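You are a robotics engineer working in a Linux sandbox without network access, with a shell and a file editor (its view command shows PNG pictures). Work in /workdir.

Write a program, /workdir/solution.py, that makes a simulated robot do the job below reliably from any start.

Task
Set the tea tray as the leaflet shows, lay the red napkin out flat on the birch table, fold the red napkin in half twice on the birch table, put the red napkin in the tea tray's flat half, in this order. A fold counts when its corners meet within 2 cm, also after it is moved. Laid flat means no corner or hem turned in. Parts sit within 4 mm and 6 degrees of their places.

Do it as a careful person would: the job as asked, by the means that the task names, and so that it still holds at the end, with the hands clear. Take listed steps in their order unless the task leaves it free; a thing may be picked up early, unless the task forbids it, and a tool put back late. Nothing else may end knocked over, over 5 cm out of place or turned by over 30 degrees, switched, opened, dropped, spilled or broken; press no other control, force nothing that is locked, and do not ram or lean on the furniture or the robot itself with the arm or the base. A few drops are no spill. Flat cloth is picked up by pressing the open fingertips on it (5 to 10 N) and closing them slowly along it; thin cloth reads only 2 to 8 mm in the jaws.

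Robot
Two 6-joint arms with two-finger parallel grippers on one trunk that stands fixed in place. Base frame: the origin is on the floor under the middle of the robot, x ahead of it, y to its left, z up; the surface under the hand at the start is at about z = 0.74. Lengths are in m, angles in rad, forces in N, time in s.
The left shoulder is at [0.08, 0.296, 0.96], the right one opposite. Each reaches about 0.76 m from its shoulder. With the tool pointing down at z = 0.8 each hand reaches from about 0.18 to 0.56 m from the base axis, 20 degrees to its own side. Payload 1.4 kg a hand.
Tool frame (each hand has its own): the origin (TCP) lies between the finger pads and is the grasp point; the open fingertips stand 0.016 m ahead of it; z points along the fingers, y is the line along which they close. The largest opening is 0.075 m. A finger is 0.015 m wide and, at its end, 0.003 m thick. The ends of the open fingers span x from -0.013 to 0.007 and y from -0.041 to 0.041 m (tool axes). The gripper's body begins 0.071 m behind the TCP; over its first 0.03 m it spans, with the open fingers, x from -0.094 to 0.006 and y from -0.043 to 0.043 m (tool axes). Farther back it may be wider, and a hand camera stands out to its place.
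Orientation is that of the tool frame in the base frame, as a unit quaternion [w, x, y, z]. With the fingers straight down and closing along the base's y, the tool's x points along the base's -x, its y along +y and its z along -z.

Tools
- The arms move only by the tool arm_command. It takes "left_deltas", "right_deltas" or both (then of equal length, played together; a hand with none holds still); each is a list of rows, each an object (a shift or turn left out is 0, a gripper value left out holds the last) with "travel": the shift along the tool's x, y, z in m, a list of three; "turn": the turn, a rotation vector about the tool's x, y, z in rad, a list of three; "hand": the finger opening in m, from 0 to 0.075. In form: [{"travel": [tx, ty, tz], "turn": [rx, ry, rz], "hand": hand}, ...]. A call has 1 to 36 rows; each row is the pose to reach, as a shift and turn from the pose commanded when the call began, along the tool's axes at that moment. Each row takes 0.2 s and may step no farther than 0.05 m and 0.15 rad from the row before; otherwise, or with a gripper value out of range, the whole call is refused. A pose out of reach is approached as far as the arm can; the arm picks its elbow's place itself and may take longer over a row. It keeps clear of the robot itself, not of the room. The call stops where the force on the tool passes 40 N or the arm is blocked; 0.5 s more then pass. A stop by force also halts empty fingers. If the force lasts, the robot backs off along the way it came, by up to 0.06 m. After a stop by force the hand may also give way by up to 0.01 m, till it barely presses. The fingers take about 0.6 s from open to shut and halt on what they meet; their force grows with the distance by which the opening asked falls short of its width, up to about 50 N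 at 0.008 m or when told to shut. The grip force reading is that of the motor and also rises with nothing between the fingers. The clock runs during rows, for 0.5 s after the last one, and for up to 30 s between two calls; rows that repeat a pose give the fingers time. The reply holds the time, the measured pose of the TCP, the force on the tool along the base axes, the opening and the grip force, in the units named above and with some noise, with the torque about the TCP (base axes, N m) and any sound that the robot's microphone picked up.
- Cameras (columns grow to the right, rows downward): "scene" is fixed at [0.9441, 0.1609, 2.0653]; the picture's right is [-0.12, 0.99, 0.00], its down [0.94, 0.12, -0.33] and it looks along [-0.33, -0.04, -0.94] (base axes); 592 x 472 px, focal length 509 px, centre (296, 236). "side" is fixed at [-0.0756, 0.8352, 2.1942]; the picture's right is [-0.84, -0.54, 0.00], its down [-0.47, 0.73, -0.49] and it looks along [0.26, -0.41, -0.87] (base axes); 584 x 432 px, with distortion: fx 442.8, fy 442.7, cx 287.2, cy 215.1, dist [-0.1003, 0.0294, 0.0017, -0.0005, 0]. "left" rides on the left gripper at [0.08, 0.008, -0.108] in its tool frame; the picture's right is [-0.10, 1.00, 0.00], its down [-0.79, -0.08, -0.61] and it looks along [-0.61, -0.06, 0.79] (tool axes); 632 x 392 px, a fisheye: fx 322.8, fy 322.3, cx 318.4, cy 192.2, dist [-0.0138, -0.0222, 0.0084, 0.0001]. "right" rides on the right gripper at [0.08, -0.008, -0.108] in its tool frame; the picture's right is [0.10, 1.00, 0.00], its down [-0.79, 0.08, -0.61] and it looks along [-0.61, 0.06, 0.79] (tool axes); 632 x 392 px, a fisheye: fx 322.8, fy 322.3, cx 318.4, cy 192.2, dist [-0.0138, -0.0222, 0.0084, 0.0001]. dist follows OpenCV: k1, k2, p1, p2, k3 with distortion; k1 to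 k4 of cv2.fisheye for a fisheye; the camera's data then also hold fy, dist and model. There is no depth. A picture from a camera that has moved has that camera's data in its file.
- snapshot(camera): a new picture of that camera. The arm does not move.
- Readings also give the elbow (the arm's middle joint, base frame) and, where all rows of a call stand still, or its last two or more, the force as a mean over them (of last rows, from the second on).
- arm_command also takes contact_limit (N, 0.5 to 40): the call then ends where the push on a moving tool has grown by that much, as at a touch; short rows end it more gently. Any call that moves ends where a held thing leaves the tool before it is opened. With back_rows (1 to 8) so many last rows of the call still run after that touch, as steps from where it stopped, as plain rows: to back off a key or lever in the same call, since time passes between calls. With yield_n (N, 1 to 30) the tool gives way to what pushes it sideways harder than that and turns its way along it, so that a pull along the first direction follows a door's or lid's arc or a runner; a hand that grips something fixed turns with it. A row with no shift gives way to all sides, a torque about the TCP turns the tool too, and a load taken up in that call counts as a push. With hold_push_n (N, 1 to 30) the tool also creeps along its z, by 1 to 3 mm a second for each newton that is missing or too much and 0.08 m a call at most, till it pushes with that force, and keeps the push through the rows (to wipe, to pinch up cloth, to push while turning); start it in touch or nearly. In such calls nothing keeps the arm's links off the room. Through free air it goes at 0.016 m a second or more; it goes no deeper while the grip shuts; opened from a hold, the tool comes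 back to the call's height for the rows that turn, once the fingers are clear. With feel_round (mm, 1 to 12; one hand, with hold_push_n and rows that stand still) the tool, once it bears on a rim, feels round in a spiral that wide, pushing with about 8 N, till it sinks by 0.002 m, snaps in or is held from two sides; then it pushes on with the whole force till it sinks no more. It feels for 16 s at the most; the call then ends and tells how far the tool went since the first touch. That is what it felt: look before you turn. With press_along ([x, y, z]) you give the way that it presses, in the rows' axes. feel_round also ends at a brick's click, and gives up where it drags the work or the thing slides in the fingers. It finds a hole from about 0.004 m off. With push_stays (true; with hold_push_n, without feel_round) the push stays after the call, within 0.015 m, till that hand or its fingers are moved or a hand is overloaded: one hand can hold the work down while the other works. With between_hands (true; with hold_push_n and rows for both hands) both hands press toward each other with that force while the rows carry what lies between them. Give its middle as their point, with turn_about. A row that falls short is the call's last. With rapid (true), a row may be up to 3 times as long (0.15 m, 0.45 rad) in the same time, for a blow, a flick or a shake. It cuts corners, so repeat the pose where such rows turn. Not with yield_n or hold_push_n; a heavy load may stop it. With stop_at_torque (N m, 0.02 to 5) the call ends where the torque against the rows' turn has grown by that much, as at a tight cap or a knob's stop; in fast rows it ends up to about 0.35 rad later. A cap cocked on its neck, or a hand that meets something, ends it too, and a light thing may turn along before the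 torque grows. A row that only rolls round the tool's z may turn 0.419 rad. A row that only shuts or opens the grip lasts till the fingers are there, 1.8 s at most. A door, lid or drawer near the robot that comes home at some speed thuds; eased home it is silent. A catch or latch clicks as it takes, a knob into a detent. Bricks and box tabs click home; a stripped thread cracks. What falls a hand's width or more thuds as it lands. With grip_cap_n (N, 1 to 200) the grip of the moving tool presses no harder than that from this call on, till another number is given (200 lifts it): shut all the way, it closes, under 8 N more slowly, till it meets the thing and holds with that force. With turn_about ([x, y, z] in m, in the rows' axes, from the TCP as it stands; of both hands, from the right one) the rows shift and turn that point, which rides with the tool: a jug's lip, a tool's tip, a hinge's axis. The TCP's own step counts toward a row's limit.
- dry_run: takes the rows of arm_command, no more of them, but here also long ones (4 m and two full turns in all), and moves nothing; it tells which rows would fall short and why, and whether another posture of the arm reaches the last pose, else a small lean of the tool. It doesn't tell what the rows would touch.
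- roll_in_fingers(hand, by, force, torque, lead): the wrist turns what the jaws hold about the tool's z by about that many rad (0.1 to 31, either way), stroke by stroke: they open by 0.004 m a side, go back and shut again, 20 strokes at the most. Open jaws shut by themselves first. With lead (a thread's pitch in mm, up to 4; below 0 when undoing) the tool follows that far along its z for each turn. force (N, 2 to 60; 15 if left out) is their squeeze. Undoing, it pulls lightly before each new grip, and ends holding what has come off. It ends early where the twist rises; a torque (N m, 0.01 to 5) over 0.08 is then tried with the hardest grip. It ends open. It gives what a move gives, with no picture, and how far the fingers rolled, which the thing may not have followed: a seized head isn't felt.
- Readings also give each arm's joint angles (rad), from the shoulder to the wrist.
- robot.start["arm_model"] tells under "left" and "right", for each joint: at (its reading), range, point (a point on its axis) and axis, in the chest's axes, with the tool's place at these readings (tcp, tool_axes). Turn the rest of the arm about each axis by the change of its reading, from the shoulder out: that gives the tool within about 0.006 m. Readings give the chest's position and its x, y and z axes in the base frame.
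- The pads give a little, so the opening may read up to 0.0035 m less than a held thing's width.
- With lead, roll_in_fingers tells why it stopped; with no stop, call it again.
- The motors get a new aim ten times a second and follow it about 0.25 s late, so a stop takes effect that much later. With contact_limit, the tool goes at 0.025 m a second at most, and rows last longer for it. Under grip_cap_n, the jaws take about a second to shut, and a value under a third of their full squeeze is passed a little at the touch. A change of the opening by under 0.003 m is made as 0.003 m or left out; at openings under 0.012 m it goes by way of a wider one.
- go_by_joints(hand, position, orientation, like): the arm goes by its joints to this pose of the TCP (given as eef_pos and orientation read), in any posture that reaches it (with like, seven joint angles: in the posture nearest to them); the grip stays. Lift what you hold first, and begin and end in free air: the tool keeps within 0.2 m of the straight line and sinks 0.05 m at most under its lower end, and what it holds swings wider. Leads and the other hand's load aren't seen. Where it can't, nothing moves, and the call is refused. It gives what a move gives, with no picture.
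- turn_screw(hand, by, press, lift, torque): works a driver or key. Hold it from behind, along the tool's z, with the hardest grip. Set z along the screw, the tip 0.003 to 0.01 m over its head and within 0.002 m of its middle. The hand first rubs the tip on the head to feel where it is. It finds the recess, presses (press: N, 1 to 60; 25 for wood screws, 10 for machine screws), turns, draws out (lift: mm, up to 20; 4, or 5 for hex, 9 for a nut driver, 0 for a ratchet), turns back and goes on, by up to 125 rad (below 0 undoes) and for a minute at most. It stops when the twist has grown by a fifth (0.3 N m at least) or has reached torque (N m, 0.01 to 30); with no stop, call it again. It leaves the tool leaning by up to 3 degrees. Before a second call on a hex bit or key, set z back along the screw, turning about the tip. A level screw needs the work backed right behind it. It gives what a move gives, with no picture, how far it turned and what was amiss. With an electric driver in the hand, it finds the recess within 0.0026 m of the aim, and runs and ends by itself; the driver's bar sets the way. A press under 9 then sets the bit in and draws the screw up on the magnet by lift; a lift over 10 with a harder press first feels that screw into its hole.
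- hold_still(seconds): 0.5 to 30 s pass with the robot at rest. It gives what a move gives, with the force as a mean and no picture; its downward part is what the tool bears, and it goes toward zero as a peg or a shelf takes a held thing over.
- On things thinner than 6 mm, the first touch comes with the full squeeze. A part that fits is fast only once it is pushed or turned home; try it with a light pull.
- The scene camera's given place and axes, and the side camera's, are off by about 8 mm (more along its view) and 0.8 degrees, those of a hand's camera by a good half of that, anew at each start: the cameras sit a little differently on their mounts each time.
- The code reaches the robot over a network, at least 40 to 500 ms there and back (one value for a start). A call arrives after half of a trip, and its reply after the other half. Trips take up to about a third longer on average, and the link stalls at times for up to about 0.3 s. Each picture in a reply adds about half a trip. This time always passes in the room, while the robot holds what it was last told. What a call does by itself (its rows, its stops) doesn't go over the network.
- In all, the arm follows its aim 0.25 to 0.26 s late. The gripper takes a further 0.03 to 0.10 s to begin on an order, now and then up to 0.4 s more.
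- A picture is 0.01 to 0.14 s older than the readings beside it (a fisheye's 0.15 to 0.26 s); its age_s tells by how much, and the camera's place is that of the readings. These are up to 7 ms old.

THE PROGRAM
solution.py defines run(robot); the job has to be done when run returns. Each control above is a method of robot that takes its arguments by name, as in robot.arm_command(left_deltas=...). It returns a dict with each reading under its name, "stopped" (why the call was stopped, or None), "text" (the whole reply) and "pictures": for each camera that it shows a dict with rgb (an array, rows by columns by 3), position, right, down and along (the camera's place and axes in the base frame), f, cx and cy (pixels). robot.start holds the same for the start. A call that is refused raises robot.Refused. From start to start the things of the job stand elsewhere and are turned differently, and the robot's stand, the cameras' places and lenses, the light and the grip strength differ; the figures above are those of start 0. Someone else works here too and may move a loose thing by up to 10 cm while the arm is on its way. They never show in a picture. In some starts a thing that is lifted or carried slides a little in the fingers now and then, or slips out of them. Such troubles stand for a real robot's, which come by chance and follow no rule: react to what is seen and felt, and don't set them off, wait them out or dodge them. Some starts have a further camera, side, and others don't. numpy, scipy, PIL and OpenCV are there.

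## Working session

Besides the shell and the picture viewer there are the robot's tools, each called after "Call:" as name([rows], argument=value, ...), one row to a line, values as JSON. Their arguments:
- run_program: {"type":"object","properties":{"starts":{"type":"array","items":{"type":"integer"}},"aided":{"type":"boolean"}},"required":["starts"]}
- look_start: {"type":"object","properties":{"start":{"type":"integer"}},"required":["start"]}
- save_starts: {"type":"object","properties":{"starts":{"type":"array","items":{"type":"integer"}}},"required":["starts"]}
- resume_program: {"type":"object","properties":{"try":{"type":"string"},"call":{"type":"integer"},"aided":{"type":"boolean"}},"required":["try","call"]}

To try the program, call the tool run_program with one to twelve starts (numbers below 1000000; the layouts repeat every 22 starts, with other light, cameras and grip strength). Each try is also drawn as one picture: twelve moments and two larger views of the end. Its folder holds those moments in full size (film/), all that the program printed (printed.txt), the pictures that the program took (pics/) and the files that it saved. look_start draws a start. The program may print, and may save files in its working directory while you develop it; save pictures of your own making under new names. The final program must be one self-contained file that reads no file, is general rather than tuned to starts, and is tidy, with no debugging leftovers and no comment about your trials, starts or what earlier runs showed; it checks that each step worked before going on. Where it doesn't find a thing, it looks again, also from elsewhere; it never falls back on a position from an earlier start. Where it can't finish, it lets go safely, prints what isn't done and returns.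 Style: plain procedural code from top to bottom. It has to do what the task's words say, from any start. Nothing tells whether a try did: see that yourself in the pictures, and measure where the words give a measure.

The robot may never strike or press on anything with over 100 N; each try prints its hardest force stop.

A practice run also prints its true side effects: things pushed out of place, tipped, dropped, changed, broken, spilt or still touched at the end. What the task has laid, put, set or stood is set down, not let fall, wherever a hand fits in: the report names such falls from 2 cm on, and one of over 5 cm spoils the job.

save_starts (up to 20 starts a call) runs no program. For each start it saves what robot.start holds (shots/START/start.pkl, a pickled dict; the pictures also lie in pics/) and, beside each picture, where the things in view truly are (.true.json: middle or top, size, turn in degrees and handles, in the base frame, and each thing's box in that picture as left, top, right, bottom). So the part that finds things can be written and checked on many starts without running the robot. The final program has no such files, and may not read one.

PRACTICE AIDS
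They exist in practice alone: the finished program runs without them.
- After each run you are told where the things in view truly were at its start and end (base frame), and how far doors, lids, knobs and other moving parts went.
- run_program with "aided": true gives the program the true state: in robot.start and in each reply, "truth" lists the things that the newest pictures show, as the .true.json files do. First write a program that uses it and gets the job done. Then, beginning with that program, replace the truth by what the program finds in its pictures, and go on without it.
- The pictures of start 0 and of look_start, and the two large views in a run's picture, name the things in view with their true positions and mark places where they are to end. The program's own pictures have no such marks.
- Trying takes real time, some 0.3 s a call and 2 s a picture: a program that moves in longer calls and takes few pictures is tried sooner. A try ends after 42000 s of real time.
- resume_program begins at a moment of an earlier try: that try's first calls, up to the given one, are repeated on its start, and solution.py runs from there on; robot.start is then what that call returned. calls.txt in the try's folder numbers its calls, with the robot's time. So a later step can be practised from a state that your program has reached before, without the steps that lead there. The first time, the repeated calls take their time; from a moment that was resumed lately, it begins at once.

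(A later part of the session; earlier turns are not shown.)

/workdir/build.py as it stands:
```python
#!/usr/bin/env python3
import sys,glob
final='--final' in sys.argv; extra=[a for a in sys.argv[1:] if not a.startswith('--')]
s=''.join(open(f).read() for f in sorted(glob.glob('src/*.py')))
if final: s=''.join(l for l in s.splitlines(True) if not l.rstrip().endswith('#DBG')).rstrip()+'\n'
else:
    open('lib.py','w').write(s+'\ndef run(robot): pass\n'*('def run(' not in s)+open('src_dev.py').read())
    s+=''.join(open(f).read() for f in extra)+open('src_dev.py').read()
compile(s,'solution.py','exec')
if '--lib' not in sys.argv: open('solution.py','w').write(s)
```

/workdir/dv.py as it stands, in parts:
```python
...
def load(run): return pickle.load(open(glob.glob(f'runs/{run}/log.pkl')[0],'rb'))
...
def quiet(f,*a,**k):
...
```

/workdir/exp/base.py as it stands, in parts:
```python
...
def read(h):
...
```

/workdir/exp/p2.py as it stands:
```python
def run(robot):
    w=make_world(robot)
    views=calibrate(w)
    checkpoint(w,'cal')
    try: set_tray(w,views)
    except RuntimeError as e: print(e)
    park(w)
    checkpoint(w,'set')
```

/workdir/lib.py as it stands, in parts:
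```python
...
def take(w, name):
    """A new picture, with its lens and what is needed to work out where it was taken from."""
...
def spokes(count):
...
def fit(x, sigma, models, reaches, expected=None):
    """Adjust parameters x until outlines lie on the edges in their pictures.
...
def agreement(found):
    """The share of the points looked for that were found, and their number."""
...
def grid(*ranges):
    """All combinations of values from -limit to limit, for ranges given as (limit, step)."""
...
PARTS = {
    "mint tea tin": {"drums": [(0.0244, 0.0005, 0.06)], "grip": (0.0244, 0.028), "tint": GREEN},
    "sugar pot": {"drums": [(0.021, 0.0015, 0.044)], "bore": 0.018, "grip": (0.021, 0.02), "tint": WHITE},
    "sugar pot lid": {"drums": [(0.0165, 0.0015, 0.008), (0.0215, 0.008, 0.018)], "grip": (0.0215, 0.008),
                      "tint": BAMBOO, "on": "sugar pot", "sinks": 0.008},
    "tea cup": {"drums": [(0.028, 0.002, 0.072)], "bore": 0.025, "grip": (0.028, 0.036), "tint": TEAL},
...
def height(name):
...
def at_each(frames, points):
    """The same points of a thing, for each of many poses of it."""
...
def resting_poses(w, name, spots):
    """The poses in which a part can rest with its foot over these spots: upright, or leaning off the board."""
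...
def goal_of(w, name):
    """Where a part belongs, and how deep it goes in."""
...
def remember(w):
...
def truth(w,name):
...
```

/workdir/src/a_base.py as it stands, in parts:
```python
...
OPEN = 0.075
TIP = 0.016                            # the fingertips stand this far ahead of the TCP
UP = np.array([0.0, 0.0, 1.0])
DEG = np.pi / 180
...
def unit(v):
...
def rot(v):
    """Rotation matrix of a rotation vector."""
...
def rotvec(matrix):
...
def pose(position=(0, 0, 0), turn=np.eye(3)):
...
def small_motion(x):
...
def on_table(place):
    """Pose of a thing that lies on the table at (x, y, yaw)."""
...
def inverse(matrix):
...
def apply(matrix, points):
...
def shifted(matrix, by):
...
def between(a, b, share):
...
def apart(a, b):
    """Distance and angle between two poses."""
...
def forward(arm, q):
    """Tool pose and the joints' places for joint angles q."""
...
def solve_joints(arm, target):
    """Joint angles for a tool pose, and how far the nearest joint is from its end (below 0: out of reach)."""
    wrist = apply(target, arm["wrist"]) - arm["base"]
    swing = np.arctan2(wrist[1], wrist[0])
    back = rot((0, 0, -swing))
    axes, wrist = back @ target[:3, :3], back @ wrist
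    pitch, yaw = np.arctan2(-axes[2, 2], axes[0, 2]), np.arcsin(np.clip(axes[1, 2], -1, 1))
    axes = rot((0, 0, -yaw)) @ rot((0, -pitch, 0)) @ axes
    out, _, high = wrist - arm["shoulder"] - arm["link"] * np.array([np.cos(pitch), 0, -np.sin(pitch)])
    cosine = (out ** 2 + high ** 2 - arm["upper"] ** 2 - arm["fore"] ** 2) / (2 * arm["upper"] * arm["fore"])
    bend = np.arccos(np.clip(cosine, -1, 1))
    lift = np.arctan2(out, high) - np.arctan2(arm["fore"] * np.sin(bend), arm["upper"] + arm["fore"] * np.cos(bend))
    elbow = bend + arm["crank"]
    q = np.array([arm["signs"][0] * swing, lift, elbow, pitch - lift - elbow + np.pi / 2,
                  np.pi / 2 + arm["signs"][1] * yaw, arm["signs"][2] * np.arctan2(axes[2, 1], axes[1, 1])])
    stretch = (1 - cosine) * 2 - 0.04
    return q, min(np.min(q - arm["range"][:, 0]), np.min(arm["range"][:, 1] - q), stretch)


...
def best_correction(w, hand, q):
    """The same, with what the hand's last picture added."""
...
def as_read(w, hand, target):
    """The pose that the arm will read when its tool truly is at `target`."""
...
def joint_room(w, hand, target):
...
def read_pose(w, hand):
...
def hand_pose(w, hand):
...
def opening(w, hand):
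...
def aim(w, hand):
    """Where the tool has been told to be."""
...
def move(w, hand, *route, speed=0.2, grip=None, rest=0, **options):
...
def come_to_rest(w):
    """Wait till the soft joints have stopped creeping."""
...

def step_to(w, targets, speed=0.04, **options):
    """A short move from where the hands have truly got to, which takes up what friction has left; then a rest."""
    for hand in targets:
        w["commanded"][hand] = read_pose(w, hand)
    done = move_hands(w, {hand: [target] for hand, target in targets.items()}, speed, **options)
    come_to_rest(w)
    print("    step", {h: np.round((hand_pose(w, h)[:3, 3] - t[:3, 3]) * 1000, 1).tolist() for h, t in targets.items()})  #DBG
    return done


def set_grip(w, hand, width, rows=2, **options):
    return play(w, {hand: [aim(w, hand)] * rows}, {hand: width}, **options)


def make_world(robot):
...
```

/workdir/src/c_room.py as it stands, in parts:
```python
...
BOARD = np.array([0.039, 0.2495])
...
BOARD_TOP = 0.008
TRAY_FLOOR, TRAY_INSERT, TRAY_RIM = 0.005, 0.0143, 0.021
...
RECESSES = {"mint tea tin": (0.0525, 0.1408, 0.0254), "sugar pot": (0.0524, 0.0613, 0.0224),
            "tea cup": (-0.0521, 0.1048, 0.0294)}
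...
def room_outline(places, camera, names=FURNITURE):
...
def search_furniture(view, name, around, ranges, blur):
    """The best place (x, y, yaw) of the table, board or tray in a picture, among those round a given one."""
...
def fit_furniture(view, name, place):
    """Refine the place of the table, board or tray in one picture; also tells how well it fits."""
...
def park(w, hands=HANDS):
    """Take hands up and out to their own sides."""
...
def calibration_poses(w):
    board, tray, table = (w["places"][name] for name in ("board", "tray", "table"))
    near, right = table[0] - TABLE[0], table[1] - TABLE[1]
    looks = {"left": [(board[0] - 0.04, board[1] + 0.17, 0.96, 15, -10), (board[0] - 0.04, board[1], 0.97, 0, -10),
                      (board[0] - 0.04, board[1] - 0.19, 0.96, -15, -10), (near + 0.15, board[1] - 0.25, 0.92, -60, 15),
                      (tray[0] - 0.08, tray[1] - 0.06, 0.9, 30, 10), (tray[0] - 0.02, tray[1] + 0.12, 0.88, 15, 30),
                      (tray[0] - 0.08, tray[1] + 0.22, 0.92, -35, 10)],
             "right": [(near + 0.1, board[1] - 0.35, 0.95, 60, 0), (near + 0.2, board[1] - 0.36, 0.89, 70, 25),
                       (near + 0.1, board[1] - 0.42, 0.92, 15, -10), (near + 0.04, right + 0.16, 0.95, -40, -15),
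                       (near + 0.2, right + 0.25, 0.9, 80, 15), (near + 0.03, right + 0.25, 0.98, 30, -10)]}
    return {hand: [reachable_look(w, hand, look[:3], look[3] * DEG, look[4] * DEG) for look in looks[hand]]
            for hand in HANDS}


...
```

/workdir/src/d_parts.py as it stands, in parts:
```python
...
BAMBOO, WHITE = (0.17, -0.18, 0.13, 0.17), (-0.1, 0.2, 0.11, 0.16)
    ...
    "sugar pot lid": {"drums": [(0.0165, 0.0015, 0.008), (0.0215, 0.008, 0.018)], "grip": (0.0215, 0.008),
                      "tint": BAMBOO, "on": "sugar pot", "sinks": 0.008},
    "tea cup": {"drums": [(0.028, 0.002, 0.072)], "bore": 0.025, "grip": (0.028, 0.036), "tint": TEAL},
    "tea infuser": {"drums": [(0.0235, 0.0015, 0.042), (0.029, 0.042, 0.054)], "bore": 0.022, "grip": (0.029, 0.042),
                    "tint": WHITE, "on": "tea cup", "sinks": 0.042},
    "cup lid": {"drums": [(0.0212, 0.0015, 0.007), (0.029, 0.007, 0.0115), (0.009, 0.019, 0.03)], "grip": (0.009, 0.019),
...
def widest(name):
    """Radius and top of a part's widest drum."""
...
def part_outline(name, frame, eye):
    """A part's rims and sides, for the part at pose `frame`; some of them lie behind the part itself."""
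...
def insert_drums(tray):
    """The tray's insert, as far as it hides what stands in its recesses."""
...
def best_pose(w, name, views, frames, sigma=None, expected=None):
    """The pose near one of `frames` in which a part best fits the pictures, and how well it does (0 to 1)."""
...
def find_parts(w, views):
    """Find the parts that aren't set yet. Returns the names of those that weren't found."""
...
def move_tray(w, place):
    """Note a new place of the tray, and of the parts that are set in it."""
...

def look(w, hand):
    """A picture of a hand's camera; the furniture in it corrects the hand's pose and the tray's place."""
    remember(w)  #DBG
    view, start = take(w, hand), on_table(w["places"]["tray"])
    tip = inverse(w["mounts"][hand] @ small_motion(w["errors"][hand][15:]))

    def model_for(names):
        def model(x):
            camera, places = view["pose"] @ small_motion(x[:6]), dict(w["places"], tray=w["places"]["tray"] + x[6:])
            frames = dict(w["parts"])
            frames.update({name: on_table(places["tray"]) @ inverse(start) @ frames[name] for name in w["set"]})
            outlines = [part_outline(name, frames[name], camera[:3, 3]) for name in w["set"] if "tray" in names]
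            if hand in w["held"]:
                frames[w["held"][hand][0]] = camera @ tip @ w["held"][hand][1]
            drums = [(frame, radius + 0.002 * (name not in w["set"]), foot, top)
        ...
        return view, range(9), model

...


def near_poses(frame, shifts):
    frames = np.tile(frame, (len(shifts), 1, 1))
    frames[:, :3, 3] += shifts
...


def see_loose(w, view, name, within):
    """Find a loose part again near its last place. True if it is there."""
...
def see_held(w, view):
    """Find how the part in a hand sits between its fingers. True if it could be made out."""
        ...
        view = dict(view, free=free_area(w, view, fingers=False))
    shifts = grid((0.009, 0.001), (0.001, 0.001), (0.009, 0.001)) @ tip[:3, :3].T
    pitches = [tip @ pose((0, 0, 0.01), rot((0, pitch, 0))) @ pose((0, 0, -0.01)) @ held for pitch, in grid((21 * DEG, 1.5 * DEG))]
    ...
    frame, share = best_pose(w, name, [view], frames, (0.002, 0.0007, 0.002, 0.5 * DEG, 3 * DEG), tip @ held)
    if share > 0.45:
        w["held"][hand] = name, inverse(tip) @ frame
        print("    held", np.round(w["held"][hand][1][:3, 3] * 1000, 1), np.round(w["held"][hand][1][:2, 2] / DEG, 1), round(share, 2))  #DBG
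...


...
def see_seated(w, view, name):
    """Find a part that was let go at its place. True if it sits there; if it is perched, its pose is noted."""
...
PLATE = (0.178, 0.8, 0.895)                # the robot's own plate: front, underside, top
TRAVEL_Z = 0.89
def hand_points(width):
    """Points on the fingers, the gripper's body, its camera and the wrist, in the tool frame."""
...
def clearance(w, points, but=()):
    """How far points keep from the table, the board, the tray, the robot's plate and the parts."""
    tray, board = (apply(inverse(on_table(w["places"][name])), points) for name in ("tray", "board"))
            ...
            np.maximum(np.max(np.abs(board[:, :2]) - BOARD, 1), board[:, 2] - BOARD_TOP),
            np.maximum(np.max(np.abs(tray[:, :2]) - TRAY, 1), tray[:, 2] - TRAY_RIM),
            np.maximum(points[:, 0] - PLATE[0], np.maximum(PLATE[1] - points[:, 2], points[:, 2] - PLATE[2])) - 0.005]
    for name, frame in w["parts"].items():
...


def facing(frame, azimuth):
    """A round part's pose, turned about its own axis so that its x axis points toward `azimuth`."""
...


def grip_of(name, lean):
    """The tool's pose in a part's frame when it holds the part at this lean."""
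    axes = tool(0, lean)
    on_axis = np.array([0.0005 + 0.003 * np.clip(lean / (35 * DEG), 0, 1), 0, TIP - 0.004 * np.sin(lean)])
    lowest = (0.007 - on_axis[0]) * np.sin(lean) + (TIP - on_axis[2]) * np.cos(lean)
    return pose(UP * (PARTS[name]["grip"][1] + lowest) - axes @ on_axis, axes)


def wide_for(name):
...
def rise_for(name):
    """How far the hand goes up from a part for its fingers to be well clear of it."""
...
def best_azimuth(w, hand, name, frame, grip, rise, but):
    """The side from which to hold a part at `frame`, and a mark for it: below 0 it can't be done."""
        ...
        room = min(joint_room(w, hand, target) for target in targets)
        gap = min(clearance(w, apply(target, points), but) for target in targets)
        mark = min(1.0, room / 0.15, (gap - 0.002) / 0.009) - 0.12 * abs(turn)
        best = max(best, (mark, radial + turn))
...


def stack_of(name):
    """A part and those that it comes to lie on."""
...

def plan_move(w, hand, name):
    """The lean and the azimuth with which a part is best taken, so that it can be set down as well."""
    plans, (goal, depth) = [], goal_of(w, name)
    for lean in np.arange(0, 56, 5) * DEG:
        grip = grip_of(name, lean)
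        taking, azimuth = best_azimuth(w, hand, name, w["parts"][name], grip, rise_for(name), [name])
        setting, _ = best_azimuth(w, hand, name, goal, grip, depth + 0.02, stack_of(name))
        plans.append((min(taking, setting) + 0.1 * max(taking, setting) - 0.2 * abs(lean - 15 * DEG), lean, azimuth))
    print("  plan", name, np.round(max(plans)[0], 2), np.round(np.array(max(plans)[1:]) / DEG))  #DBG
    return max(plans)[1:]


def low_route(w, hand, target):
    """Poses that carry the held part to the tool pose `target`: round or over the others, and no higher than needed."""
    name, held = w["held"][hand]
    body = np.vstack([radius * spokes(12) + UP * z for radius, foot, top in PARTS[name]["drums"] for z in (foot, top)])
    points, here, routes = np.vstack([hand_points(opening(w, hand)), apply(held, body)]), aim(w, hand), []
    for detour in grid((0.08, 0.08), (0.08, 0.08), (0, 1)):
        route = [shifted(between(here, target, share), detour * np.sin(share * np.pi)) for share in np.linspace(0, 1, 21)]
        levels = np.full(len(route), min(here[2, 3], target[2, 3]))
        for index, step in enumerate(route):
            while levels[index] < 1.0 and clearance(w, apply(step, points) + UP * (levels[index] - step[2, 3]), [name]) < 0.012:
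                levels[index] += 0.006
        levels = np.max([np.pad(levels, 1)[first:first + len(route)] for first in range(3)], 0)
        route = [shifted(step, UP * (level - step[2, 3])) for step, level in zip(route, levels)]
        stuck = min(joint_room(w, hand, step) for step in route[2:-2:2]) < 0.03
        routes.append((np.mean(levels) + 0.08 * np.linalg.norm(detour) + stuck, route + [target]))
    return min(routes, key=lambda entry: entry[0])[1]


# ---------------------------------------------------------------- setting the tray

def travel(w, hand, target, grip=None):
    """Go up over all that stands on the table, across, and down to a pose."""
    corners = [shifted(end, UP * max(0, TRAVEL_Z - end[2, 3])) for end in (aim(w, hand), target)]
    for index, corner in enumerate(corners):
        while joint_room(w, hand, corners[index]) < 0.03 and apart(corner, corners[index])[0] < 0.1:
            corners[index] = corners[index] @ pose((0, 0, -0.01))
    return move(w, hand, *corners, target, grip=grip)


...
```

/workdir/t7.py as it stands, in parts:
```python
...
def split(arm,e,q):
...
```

```bash
cd /workdir && sed -i 's/    stretch = (1 - cosine) \* 2 - 0.04/    stretch = 0.98 - cosine/' src/a_base.py && ./build.py --lib && cat > t23.py <<'E'
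from dv import *
import sys
def true_world(s):
    st=pickle.load(open(f'shots/{s}/start.pkl','rb'))
    class R: start=st; log=[]
    w=make_world(R); T={}
    for f in sorted(glob.glob(f'shots/{s}/pics/*.true.json')):
        d=json.load(open(f))
        for t in (d if isinstance(d,list) else d['things']): T.setdefault(t['name'],t)
    tb=np.array(T['birch table']['top'][:2])
    w['places']={'table':np.r_[tb,0],'board':np.r_[tb+(-.315,.17),0],'tray':np.r_[T['wooden tea tray']['centre'][:2],(T['wooden tea tray']['yaw']+90+90)%180*DEG-np.pi/2]}
    for n in PARTS:
        if n in T:
            c=np.array(T[n]['centre']); F=resting_poses(w,n,c[:2]+grid((.02,.001),(.02,.001)))
            e=np.linalg.norm(at_each(F,np.array([UP*height(n)/2]))[:,0]-c,axis=1)+.001*np.abs(np.arccos(F[:,2,2])/DEG-T[n]['tilt'])
            w['parts'][n]=F[e.argmin()]
    return w,T
if __name__=='__main__':
  for s in range(22):
    w,T=true_world(s); out=[]
    for n in PARTS:
        if n in w['parts']:
            r,o=quiet(plan_move,w,'left',n); m=o.split(n)[1].split()[0]
            out.append(f"{m:>5}/{r[0]/DEG:2.0f}/{r[1]/DEG:4.0f}/t{T[n]['tilt']:<2}")
        else: out.append(' '*17)
        w['parts'][n]=goal_of(w,n)[0]; w['set'].append(n)
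    print(f'{s:2}',np.round(w['places']['table'][:2],2),round(w['places']['tray'][2]/DEG),*out)
E
time python3 t23.py
```

```text
 0 [0.63 0.17] 4  0.96/20/  56/t0   0.32/15/ -17/t0    0.7/15/ -69/t0    1.1/15/  41/t0   1.08/10/  32/t0   1.07/ 5/  15/t0 
 1 [0.73 0.12] 0  1.03/35/  -8/t0   0.27/30/ -20/t0    0.7/35/ -32/t0    1.1/15/  34/t0   1.08/20/  17/t0    1.1/15/   3/t0 
 2 [0.63 0.17] 1  0.99/20/ -54/t0   0.32/15/ -55/t0    0.7/15/ -71/t0   1.07/15/  61/t0   1.05/ 0/  33/t0   1.01/15/  61/t0 
 3 [0.63 0.12] 0  1.04/15/ -45/t0   0.32/15/ -45/t0   0.77/15/ -41/t0    1.1/15/  35/t0   1.07/15/  38/t0    1.1/15/   6/t0 
 4 [0.73 0.12] 0  0.95/40/ -45/t17  0.25/35/ -22/t0   0.68/35/  53/t0    1.1/15/  28/t0   1.08/20/  15/t0   1.08/20/   3/t0 
 5 [0.73 0.12] 0  1.01/40/ -12/t0   0.27/30/ -26/t0   0.73/55/ -84/t18   1.1/15/  30/t0   1.08/20/  15/t0    1.1/15/   3/t0 
 6 [0.73 0.17] 0  1.01/40/   0/t15  0.27/30/ -15/t0   0.38/35/-124/t22   1.1/15/  37/t0   1.08/20/  27/t0   1.02/20/ -32/t16
 7 [0.78 0.07] -6  0.74/50/ -64/t15  0.22/45/ -26/t0   0.64/50/ -99/t19  1.05/30/  23/t0   1.05/30/  11/t14  1.05/30/  -6/t0 
 8 [0.68 0.07] 0  1.07/25/ -19/t0    0.3/20/ -80/t15  0.73/25/ -42/t0    1.1/15/  35/t16   1.1/15/  11/t0    1.1/15/  -6/t0 
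 9 [0.63 0.17] -1  0.96/20/ -62/t0   0.31/15/ -66/t0   0.74/15/ -49/t0   1.07/15/  64/t0   1.08/10/  32/t0  -1.37/50/ 111/t20
10 [0.63 0.22] 0 -2.27/45/  98/t20  0.32/15/ -13/t19   0.7/15/ -58/t0   0.79/50/ 147/t16   1.1/15/  47/t15  -1.2/55/ 119/t22
11 [0.73 0.12] -7  1.01/40/ -11/t0   0.25/35/ -42/t25  0.39/35/ -38/t17  1.08/20/  34/t0   1.08/20/  19/t0   1.08/20/   3/t0 
12 [0.68 0.12] -2  0.98/30/ -45/t0    0.3/20/ -74/t20  0.09/25/-130/t21   1.1/15/  35/t14   1.1/15/  21/t0    1.1/15/   4/t0 
13 [0.68 0.12] 1  0.98/30/ -46/t0    0.3/20/ -26/t0   0.73/25/ -36/t0    1.1/15/  38/t0    1.1/15/  19/t0    1.1/15/   2/t0 
14 [0.68 0.22] 0  0.94/35/  51/t0   0.28/25/ -40/t0   0.71/30/ -22/t0    1.1/15/  49/t0    1.1/15/  39/t0    1.1/15/  19/t0 
15 [0.63 0.12] 1  1.02/20/ -45/t0   0.32/15/ -45/t0   0.77/15/ -41/t0    1.1/15/  42/t0   1.01/15/  71/t0   0.97/15/  62/t0 
16 [0.68 0.17] -2  1.03/35/  -4/t0   0.29/25/ -15/t0   0.71/30/ -30/t0    1.1/15/  45/t0   1.04/15/  65/t15   1.1/15/  17/t0 
17 [0.63 0.17] -2  1.08/20/  -5/t0   0.31/15/ -70/t0  -1.31/55/-131/t21   1.1/15/  43/t16  1.08/10/  38/t0   1.07/ 5/  15/t0 
18 [0.63 0.12] 0  1.01/15/ -63/t0   0.32/15/ -13/t20  0.74/15/ -61/t0   1.05/10/  60/t0   1.01/15/  69/t0   1.07/ 5/   5/t0 
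19 [0.68 0.22] 1  1.03/35/   4/t0   0.27/25/  78/t15  0.71/30/ -12/t0    1.1/15/  44/t0    1.1/15/  39/t0   1.01/15/  74/t21
20 [0.68 0.12] -2  1.05/30/ -12/t0   0.29/20/ -28/t0   0.73/25/ -36/t0    1.1/15/  36/t0    1.1/15/  18/t0    1.1/15/   4/t0 
21 [0.68 0.17] 1  1.05/30/  12/t0   0.29/25/ -16/t18  0.68/30/ -31/t0    1.1/15/  44/t0    1.1/15/  31/t0   1.01/15/  63/t16
real	0m52.397s
user	0m52.313s
sys	0m0.092s
```

```bash
cd /workdir && grep -v "candidate\|step" runs/012_start12/dbg.txt | sed -n '/== sugar pot lid/,$p' | cut -c1-130 | head -40
```

```text
(no output)
```

```bash
cd /workdir && grep -v "candidate\|step" runs/012_start12/dbg.txt | sed -n '/== sugar pot/,$p' | cut -c1-130 | head -30
```

```text
== sugar pot 162.7
  plan sugar pot 0.3 [ 20. -74.]
  look 107 [ 0.96 27.    0.71 52.  ] [ -3.2  -2.3  -3.7   0.5  -7.1 -13.5   0.3  -0.8   1. ]
    loose [0.308  0.1586 0.7678] 20.0 0.83 ([0.313, 0.157, 0.767], 20)
  plan sugar pot 0.3 [ 20. -74.]
  look 113 [ 0.96 26.    0.56 31.  ] [ -5.   -4.2   0.9   6.4 -10.2 -10.5   0.2  -0.1  -0.2]
    loose [0.3112 0.156  0.765 ] 20.9 0.79 ([0.313, 0.157, 0.767], 20)
  look 117 [ 0.46 13.    0.06  3.  ] [ 2.7  1.4  1.3 -4.9  2.9  1.3  0.   0.2 -0.1]
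== sugar pot 183.7
  look 121 [ 0.88 83.    0.71 90.  ] [-1.2 -0.1 -1.2 -4.   3.3 -3.1 -1.2 -0.4 -1.7]
  look 123 [  0.85  39.     0.86 137.  ] [-0.9 -0.9 -0.1 -1.   1.4  3.7 -0.4 -0.  -0.7]
  look 125 [  0.83 242.     0.69  82.  ] [ 0.8  0.8  0.2  1.6 -1.7  3.3  0.1  0.3 -1. ]
== sugar pot 198.5
  plan sugar pot 0.3 [ 20. -74.]
  look 129 [ 0.97 28.    0.72 52.  ] [ -3.2  -2.5  -2.4   0.7 -10.5  -9.4   0.7  -0.5   2.5]
    loose [0.3081 0.1583 0.7676] 20.4 0.84 ([0.313, 0.157, 0.767], 20)
  plan sugar pot 0.3 [ 20. -74.]
  look 136 [ 0.96 27.    0.63 32.  ] [ -5.1  -3.   -0.    7.  -10.6 -13.2   0.4  -0.5   1.5]
    loose [0.3104 0.1556 0.766 ] 20.5 0.78 ([0.313, 0.157, 0.767], 20)
  look 140 [ 0.43 12.    0.04  2.  ] [ 0.9  2.8  0.3 -4.9  1.   3.  -0.   0.2 -0.3]
== sugar pot 224.3
  look 144 [ 0.84 81.    0.76 98.  ] [-1.6  0.1 -1.5 -4.2  2.9 -2.1 -0.8  0.2 -2.1]
  look 146 [  0.85  34.     0.86 136.  ] [-0.8 -1.   0.2  0.6  1.1  2.8 -0.4  0.  -1.4]
  look 148 [  0.84 246.     0.67  79.  ] [ 0.8  0.3 -0.   1.  -1.4  3.1  0.2  0.6 -0.3]
the sugar pot could not be set in its place
CHECKPOINT set call 149 t 248.3
```

```bash
cd /workdir && python3 - <<'E'
import re
a=open('src/a_base.py').read()
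i=a.index('def step_to'); j=a.index('def set_grip')
a=a[:i]+'''def sink_to(w, hand, target, **options):
    """Go down to a pose and rest there. Friction leaves the joints off their aim, by the same amount after each
    such descent, so from here on the reading is taken for the aim."""
    done = move(w, hand, target, speed=0.04, **options)
    come_to_rest(w)
    w["commanded"][hand] = read_pose(w, hand)
    print("    sunk", np.round((hand_pose(w, hand)[:3, 3] - target[:3, 3]) * 1000, 1))  #DBG
    return done


def come_down(w, hand, target, grip=None):
    """Reach a pose in free air from above, with every joint coming from the same side as the last time."""
    aside = 0.008 * unit(np.cross(UP, target[:3, 3] - w["arms"][hand]["base"]))
    move(w, hand, shifted(target, 0.012 * UP + aside), shifted(target, 0.012 * UP), speed=0.06, grip=grip)
    return sink_to(w, hand, target)


'''+a[j:]
open('src/a_base.py','w').write(a)

s=open('src/d_parts.py').read()
s=s.replace('''"tint": BAMBOO, "on": "sugar pot", "sinks": 0.008}''','''"tint": BAMBOO, "on": "sugar pot", "sinks": 0.0075}''')
s=s.replace('''"on": "tea cup", "sinks": 0.042}''','''"on": "tea cup", "sinks": 0.043}''')
i=s.index('def look(w, hand)'); j=s.index('def near_poses')
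s=s[:i]+'''def fit_room(w, view, start):
    """Fit a hand camera's own motion (6) and the tray's (3) to a picture, beginning with the motion `start`."""
    hand, tray = view["name"], on_table(w["places"]["tray"])
    tip = inverse(w["mounts"][hand] @ small_motion(w["errors"][hand][15:]))

    def model_for(names):
        def model(x):
            camera, places = view["pose"] @ small_motion(x[:6]), dict(w["places"], tray=w["places"]["tray"] + x[6:])
            frames = dict(w["parts"])
            frames.update({name: on_table(places["tray"]) @ inverse(tray) @ frames[name] for name in w["set"]})
            outlines = [part_outline(name, frames[name], camera[:3, 3]) for name in w["set"] if "tray" in names]
            if hand in w["held"]:
                frames[w["held"][hand][0]] = camera @ tip @ w["held"][hand][1]
            drums = [(frame, radius + 0.002 * (name not in w["set"]), foot, top)
                     for name, frame in frames.items() for radius, foot, top in PARTS[name]["drums"]]
            drums += [drum for name, drum in zip(RECESSES, insert_drums(places["tray"])) if name in w["set"]]
            return camera, np.vstack([room_outline(places, camera, names)] + outlines), drums
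        return view, range(9), model

    sigma = np.r_[[0.003] * 3, [0.008] * 3, 0.001, 0.001, 0.005]
    x, _, found = fit(np.r_[start[:3, 3], rotvec(start[:3, :3]), 0, 0, 0], sigma,
                      [model_for(["tray"]), model_for(["table", "board"])], (12, 9, 7, 5, 3, 2, 2), np.zeros(9))
    return x, found


def look(w, hand):
    """A picture of a hand's camera; the furniture in it corrects the hand's pose and the tray's place."""
    remember(w)  #DBG
    view = take(w, hand)
    starts = [np.eye(4), inverse(view["pose"]) @ w["local"][hand] @ view["pose"]]
    x, found = max((fit_room(w, view, start) for start in starts), key=lambda result: agreement(result[1])[1])
    if found[0][0].sum() > 80 and agreement(found[:1])[0] < 0.4:
        place, share = search_tray(view, w["places"]["tray"])
        print("  tray moved?", place, w["places"]["tray"], share)  #DBG
        if share > 0.5:
            move_tray(w, place)
            x, found = fit_room(w, view, starts[0])
    print("  look", len(w["robot"].log) - 1, np.round([agreement([one]) for one in found], 2).ravel(), np.round(x * 1000, 1))  #DBG
    if agreement(found)[0] > 0.35:
        w["local"][hand] = view["pose"] @ small_motion(x[:6]) @ inverse(view["pose"])
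        move_tray(w, w["places"]["tray"] + x[6:])
    return dict(view, pose=w["local"][hand] @ view["pose"])


def search_tray(view, around):
    """Look for a tray that has been moved; also tells how well the place found fits."""
    place = search_furniture(view, "tray", around, ((0.11, 0.005), (0.11, 0.005), (20 * DEG, 2 * DEG)), 4.0)
    place = search_furniture(view, "tray", place, ((0.006, 0.0015), (0.006, 0.0015), (2 * DEG, 0.5 * DEG)), 1.5)
    return fit_furniture(view, "tray", place)


'''+s[j:]
old=s[s.index('    shifts = grid((0.009, 0.001), (0.001'):s.index('    if share > 0.45:\n        w["held"]')]
s=s.replace(old,'''    short = height(name) - PARTS[name]["grip"][1] < 0.02
    shifts = grid((0.009, 0.0012), (0.001, 0.001), (0.009, 0.0012)) @ tip[:3, :3].T
    turns = grid((6 * DEG * short, 6 * DEG), (21 * DEG, 1.5 * DEG), (0, 1))
    frames = np.vstack([near_poses(tip @ pose(UP * 0.01, rot(turn)) @ pose(UP * -0.01) @ held, shifts) for turn in turns])
    sigma = (0.002, 0.0007, 0.002, (2 if short else 0.5) * DEG, 3 * DEG)
    frame, share = best_pose(w, name, [view], frames, sigma, tip @ held)
''')
s=s.replace('''    """How far points keep from the table, the board, the tray, the robot's plate and the parts."""''','''    """How far points keep from the table, the board, the tray and the parts."""''')
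s=s.replace('''tray[:, 2] - TRAY_RIM),
            np.maximum(points[:, 0] - PLATE[0], np.maximum(PLATE[1] - points[:, 2], points[:, 2] - PLATE[2])) - 0.005]''','''tray[:, 2] - TRAY_RIM)]''')
s=s.replace('''def facing(frame''','''def plate_clearance(points):
    return np.min(np.max([points[:, 0] - PLATE[0], PLATE[1] - points[:, 2], points[:, 2] - PLATE[2]], 0)) - 0.005


def facing(frame''')
old=s[s.index('    on_axis = np.array'):s.index('    return pose(UP * (PARTS[name]["grip"][1] + lowest)')]
s=s.replace(old,'''    on_axis = np.array([0.0005 + 0.003 * np.clip(lean / (35 * DEG), -1, 1), 0, TIP - 0.004 * abs(np.sin(lean))])
    lowest = max((x - on_axis[0]) * np.sin(lean) for x in (-0.006, 0.007)) + (TIP - on_axis[2]) * np.cos(lean)
''')
s=s.replace('''        gap = min(clearance(w, apply(target, points), but) for target in targets)
''','''        swept = np.vstack([apply(target, points) for target in targets])
        gap = min(clearance(w, swept, but), plate_clearance(swept))
''')
i=s.index('def plan_move')
s=s[:i]+'''def plan_move(w, hand, name):
    """The lean and azimuth with which a part is best taken: so that it can be set in its place, if that can be."""
    plans, (goal, depth) = [], goal_of(w, name)
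    for lean in np.arange(-30, 56, 5) * DEG:
        grip = grip_of(name, lean)
        taking, azimuth = best_azimuth(w, hand, name, w["parts"][name], grip, rise_for(name), [name])
        setting = best_azimuth(w, hand, name, goal, grip, depth + 0.02, stack_of(name))[0] if lean >= 0 else -1
        mark = taking + 0.5 * min(setting, 0.7) * (setting > 0.15) + 0.1 * setting * (setting > 0.7)
        plans.append((mark - 0.2 * abs(lean - 15 * DEG), lean, azimuth, taking, setting))
    print("  plan", name, np.round(max(plans)[3:], 2), np.round(np.array(max(plans)[1:3]) / DEG))  #DBG
    return max(plans)[1:3]


def low_route(w, hand, target):
    """Poses that carry the held part to the tool pose `target`: round or over the others, and no higher than needed."""
    name, held = w["held"][hand]
    body = np.vstack([radius * spokes(12) + UP * z for radius, foot, top in PARTS[name]["drums"] for z in (foot, top)])
    points, here, routes = np.vstack([hand_points(opening(w, hand)), apply(held, body)]), aim(w, hand), []
    for *detour, early in grid((0.08, 0.08), (0.08, 0.08), (0, 1), (1, 1)):
        route = [pose(between(here, target, share)[:3, 3] + np.sin(share * np.pi) * np.array(detour),
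                      between(here, target, share + early * share * (1 - share))[:3, :3]) for share in np.linspace(0, 1, 21)]
        levels = np.full(len(route), min(here[2, 3], target[2, 3]))
        for index, step in enumerate(route):
            while clearance(w, apply(step, points) + UP * (levels[index] - step[2, 3]), [name]) < 0.012:
                levels[index] += 0.006
        levels = np.max([np.pad(levels, 1)[first:first + len(route)] for first in range(3)], 0)
        route = [shifted(step, UP * (level - step[2, 3])) for step, level in zip(route, levels)]
        room = min(min(joint_room(w, hand, step), 10 * plate_clearance(apply(step, points))) for step in route[2:-2:2])
        cost = np.mean(levels) + 0.08 * np.linalg.norm(detour) + 0.002 * abs(early) + 2 * max(0, 0.05 - room)
        routes.append((cost, route + [target]))
    return min(routes, key=lambda entry: entry[0])[1]


# ---------------------------------------------------------------- setting the tray

def high_route(w, hand, target, level=TRAVEL_Z):
    """Poses that lead up over all that stands on the table, across by the joints, and down to a pose."""
    arm, corners = w["arms"][hand], [shifted(end, UP * max(0, level - end[2, 3])) for end in (aim(w, hand), target)]
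    for index, corner in enumerate(corners):
        while joint_room(w, hand, corners[index]) < 0.03 and apart(corner, corners[index])[0] < 0.1:
            corners[index] = corners[index] @ pose((0, 0, -0.01))
    first, last = (solve_joints(arm, as_read(w, hand, corner))[0] for corner in corners)
    across = [best_correction(w, hand, q) @ forward(arm, q)[0] for q in np.linspace(first, last, 7)]
    return [shifted(step, UP * max(0, level - step[2, 3])) for step in across] + [target]


def holds(w, hand):
    return abs(opening(w, hand) + 0.001 - 2 * PARTS[w["held"][hand][0]]["grip"][0]) < 0.005


def let_go(w, hand):
    """Open the fingers and draw the hand up from the part that it held."""
    name, _ = w["held"].pop(hand)
    set_grip(w, hand, wide_for(name))
    move(w, hand, shifted(aim(w, hand), UP * rise_for(name)), speed=0.08)
    come_to_rest(w)


def pick(w, hand, name):
    """Take a loose part and lift it a little. True if it is in the hand."""
    def above(gap):
        return facing(w["parts"][name], azimuth) @ pose(UP * gap) @ grip_of(name, lean)

    lean, azimuth = plan_move(w, hand, name)
    move(w, hand, *high_route(w, hand, above(rise_for(name) + 0.015)), grip=OPEN)
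    come_to_rest(w)
    if not see_loose(w, look(w, hand), name, 0.02):
        return False
    lean, azimuth = plan_move(w, hand, name)
    come_down(w, hand, above(rise_for(name) - 0.004), grip=wide_for(name))
    for gap in (0.009, 0):
        if not (see_loose(w, look(w, hand), name, 0.01) and sink_to(w, hand, above(gap), contact_limit=15)):
            move(w, hand, above(rise_for(name)), speed=0.08)
            return False
    set_grip(w, hand, 0, grip_cap_n=30)
    w["held"][hand] = name, inverse(grip_of(name, lean))
    print("  gripped", opening(w, hand), truth(w, name))  #DBG
    if holds(w, hand):
        move(w, hand, shifted(hand_pose(w, hand), 0.02 * UP), speed=0.06)
        come_to_rest(w)
    if not holds(w, hand):
        let_go(w, hand)
        return False
    see_held(w, look(w, hand))
    return True


def put_aside(w, hand):
    """Stand the held part on a free spot of the drying board, from where it can be taken anew."""
    name, held = w["held"][hand]
    spots = apply(on_table(w["places"]["board"]), grid((0.01, 0.01), (BOARD[1] - 0.03, 0.02), (0, 1)) + UP * BOARD_TOP)
    choices = []
    for spot in spots:
        gap = clearance(w, spot + (widest(name)[0] + 0.015) * spokes(16) + 0.015 * UP, [name])
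        if gap > 0:
            mark, azimuth = best_azimuth(w, hand, name, pose(spot), inverse(held), rise_for(name), [name])
            distance = np.linalg.norm(spot - w["parts"][name][:3, 3])
            choices.append((mark + 20 * gap - distance, facing(pose(spot), azimuth)))
    frame = max(choices, key=lambda choice: choice[0])[1]
    print("  aside", np.round(max(c[0] for c in choices), 2), np.round(frame[:3, 3], 3))  #DBG
    move(w, hand, *low_route(w, hand, shifted(frame, 0.02 * UP) @ inverse(held)), speed=0.12)
    come_to_rest(w)
    see_held(w, look(w, hand))
    sink_to(w, hand, shifted(frame, 0.009 * UP) @ inverse(w["held"][hand][1]), contact_limit=10)
    move(w, hand, shifted(frame, -0.002 * UP) @ inverse(w["held"][hand][1]), speed=0.02, contact_limit=6)
    let_go(w, hand)
    w["parts"][name] = frame


def seat(w, hand, azimuth):
    """Line the held part up over its place and lower it in. True if it has gone all the way down."""
    name = w["held"][hand][0]

    def offset():
        see_held(w, look(w, hand))
        print("  over", np.round((w["parts"][name][:3, 3] - goal_of(w, name)[0][:3, 3]) * 1000, 1), round(np.arccos(w["parts"][name][2, 2]) / DEG, 1), truth(w, name))  #DBG
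        return w["parts"][name][:3, 3] - goal_of(w, name)[0][:3, 3]

    off = offset()
    for gap, leeway in ((0.012, 0), (0.005, 0.001), (0.005, 0.001), (0.005, 0.0014), (0.005, 0.002)):
        goal, depth = goal_of(w, name)
        come_down(w, hand, shifted(facing(goal, azimuth), UP * (depth + gap)) @ inverse(w["held"][hand][1]))
        if not holds(w, hand):
            return False
        off = offset()
        if np.linalg.norm(off[:2]) < leeway:
            break
    move(w, hand, shifted(aim(w, hand), -UP * (off[2] + 0.002)), speed=0.02, contact_limit=10)
    come_to_rest(w)
    return holds(w, hand) and offset()[2] < 0.0035


def place(w, hand):
    """Set the held part in its place, or back on the board if it can't be done with this grip. True if it is set."""
    name, (goal, depth) = w["held"][hand][0], goal_of(w, w["held"][hand][0])
    for _ in range(3):
        held = w["held"][hand][1]
        mark, azimuth = best_azimuth(w, hand, name, goal, inverse(held), depth + 0.02, stack_of(name))
        if mark < 0.05 or abs(held[1, 2]) > np.sin(5 * DEG):
            break
        move(w, hand, *low_route(w, hand, shifted(facing(goal, azimuth), UP * (depth + 0.026)) @ inverse(held)), speed=0.12)
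        come_to_rest(w)
        if holds(w, hand) and seat(w, hand, azimuth):
            let_go(w, hand)
            return see_seated(w, look(w, hand), name)
        if not holds(w, hand):
            break
        move(w, hand, shifted(aim(w, hand), UP * (goal[2, 3] + depth + 0.02 - w["parts"][name][2, 3])), speed=0.06)
    if holds(w, hand):
        put_aside(w, hand)
    else:
        let_go(w, hand)
        del w["parts"][name]
    return False


def survey(w):
    """Look over the board and the tray, and find the loose parts anew."""
    park(w, ["left"])
    views, targets = [take(w, w["fixed"][0])], calibration_poses(w)["left"]
    for target in targets[:3] + targets[4:6]:
        move(w, "left", *high_route(w, "left", target), rest=3)
        views.append(look(w, "left"))
    find_parts(w, views)


def set_tray(w, views):
    """Set the parts in the leaflet's order."""
    find_parts(w, views)
    for name in PARTS:
        for _ in range(6):
            print("==", name, w["reading"]["t"])  #DBG
            if name not in w["parts"]:
                survey(w)
            if name not in w["parts"]:
                continue
            if not pick(w, "left", name):
                del w["parts"][name]
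            elif place(w, "left"):
                w["set"].append(name)
                print("  SET", truth(w, name))  #DBG
                break
        else:
            raise RuntimeError("the " + name + " could not be set in its place")
'''
open('src/d_parts.py','w').write(s)
c=open('src/c_room.py').read()
c=c.replace("board[0] - 0.04,","board[0] - 0.065,")
open('src/c_room.py','w').write(c)
t=open('t23.py').read()
t=t.replace("m=o.split(n)[1].split()[0]","m=' '.join(o.split('[')[1].split(']')[0].split())").replace("{m:>5}","{m:>10}").replace("range(22)","map(int,sys.argv[1:])")
open('t23.py','w').write(t)
E
./build.py exp/p2.py && time python3 t23.py 5 6 7 9 10 11 12 17
```

```text
 5 [0.73 0.12] 0    1. 0.97/35/ -12/t0     1. 0.22/30/ -26/t0     0.77 1./55/ -84/t18      1. 1./15/  30/t0     1. 0.85/15/  15/t0       1. 1./15/   3/t0 
 6 [0.73 0.17] 0      1. 1./40/   0/t15    1. 0.22/30/ -15/t0  0.87 -3.59/15/  26/t22      1. 1./15/  37/t0       1. 1./20/  27/t0     0.94 1./20/ -32/t16
 7 [0.78 0.07] -6  0.91 0.77/50/ -64/t15    1. 0.22/45/ -26/t0     0.66 1./50/ -99/t19    1. 0.93/25/  23/t0       1. 1./30/  11/t14      1. 1./30/  -6/t0 
 9 [0.63 0.17] -1    0.87 1./20/ -62/t0   0.91 0.22/15/ -66/t0     0.64 1./15/ -49/t0     0.97 1./15/  64/t0       1. 1./10/  32/t0     -0. -1./-30/   6/t20
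10 [0.63 0.22] 0   0.93 -1./-30/   8/t20    1. 0.22/15/ -13/t19   0.6 0.97/15/ -58/t0     0.81 1./50/ 147/t16      1. 1./15/  47/t15  -0.34 -1./-30/  -1/t22
11 [0.73 0.12] -7      1. 1./40/ -11/t0   0.97 0.22/35/ -42/t25  0.37 0.89/35/ -38/t17    1. 0.97/15/  34/t0       1. 1./20/  19/t0       1. 1./20/   3/t0 
12 [0.68 0.12] -2   0.97 0.7/25/ -30/t0   0.91 0.22/20/ -74/t20   0.73 -1./-20/  20/t21      1. 1./15/  35/t14      1. 1./15/  21/t0       1. 1./15/   4/t0 
17 [0.63 0.17] -2      1. 1./20/  -5/t0   0.91 0.22/15/ -70/t0   -0.61 -1./-30/ -71/t21      1. 1./15/  43/t16      1. 1./10/  38/t0       1. 1./ 5/  15/t0 
real	0m26.511s
user	0m26.414s
sys	0m0.105s
```

```bash
cd /workdir && cat > t24.py <<'E'
from t23 import *
for s,n in ((9,'cup lid'),(10,'cup lid'),(17,'sugar pot lid')):
    w,T=true_world(s)
    for m in PARTS:
        if m==n: break
        w['parts'][m]=goal_of(w,m)[0]
    f=w['parts'][n]; print(s,n,np.round(f[:3,3],3),np.round(f[:3,2],2),T[n]['foot_top_z'],{k:np.round(v[:2,3],2).tolist() for k,v in w['parts'].items() if k!=n and v[0,3]<.4})
    pts=hand_points(wide_for(n)); R=[]
    for lean in range(-40,56,5):
        for az in range(-165,166,15):
            tg=[facing(f,az*DEG)@pose(UP*u)@grip_of(n,lean*DEG) for u in (0,rise_for(n))]
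            sw=np.vstack([apply(t,pts) for t in tg]); room=min(joint_room(w,'left',t) for t in tg)
            g,p=clearance(w,sw,[n]),plate_clearance(sw)
            R.append((min(room/.15,(g-.002)/.009,(p-.002)/.009),lean,az,room,g*1000,p*1000))
    for r in sorted(R)[::-1][:5]: print('   ',np.round(r,2))
E
python3 t24.py
```

```text
9 cup lid [0.272 0.382 0.747] [-0.33 -0.    0.94] [0.736, 0.786] {}
    [  1.65 -40.     0.     0.6   16.81  24.78]
    [  1.43 -40.    15.     0.56  14.87  19.02]
    [  1.43 -40.   -15.     0.67  14.87  19.02]
    [  1.34 -40.    30.     0.54  18.29  14.09]
    [  1.34 -40.   -30.     0.76  18.29  14.09]
10 cup lid [0.275 0.42  0.747] [-0.38 -0.    0.93] [0.732, 0.79] {}
    [  1.71 -40.     0.     0.63  17.4   19.95]
    [  1.36 -40.    15.     0.56  15.09  14.2 ]
    [  1.36 -40.   -15.     0.73  15.09  14.2 ]
    [  0.81 -40.    30.     0.51  16.65   9.32]
    [  0.81 -40.   -30.     0.78  16.65   9.32]
17 sugar pot lid [0.269 0.117 0.745] [-0.35 -0.    0.94] [0.735, 0.773] {'tea cup': [0.36, 0.58], 'tea infuser': [0.31, 0.5], 'cup lid': [0.32, 0.37]}
    [  0.76 -40.     0.     0.62   8.86  22.06]
    [  0.71 -35.     0.     0.7    8.37   9.79]
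    [  0.69 -40.    15.     0.77   8.18  16.3 ]
    [  0.69 -40.   -15.     0.5    8.18  16.3 ]
    [  0.52 -40.    30.     0.84   6.7   11.39]
```

```bash
cd /workdir && sed -i 's/np.arange(-30, 56, 5)/np.arange(-40, 56, 5)/' src/d_parts.py && ./build.py exp/p2.py
```

```text
(no output)
```

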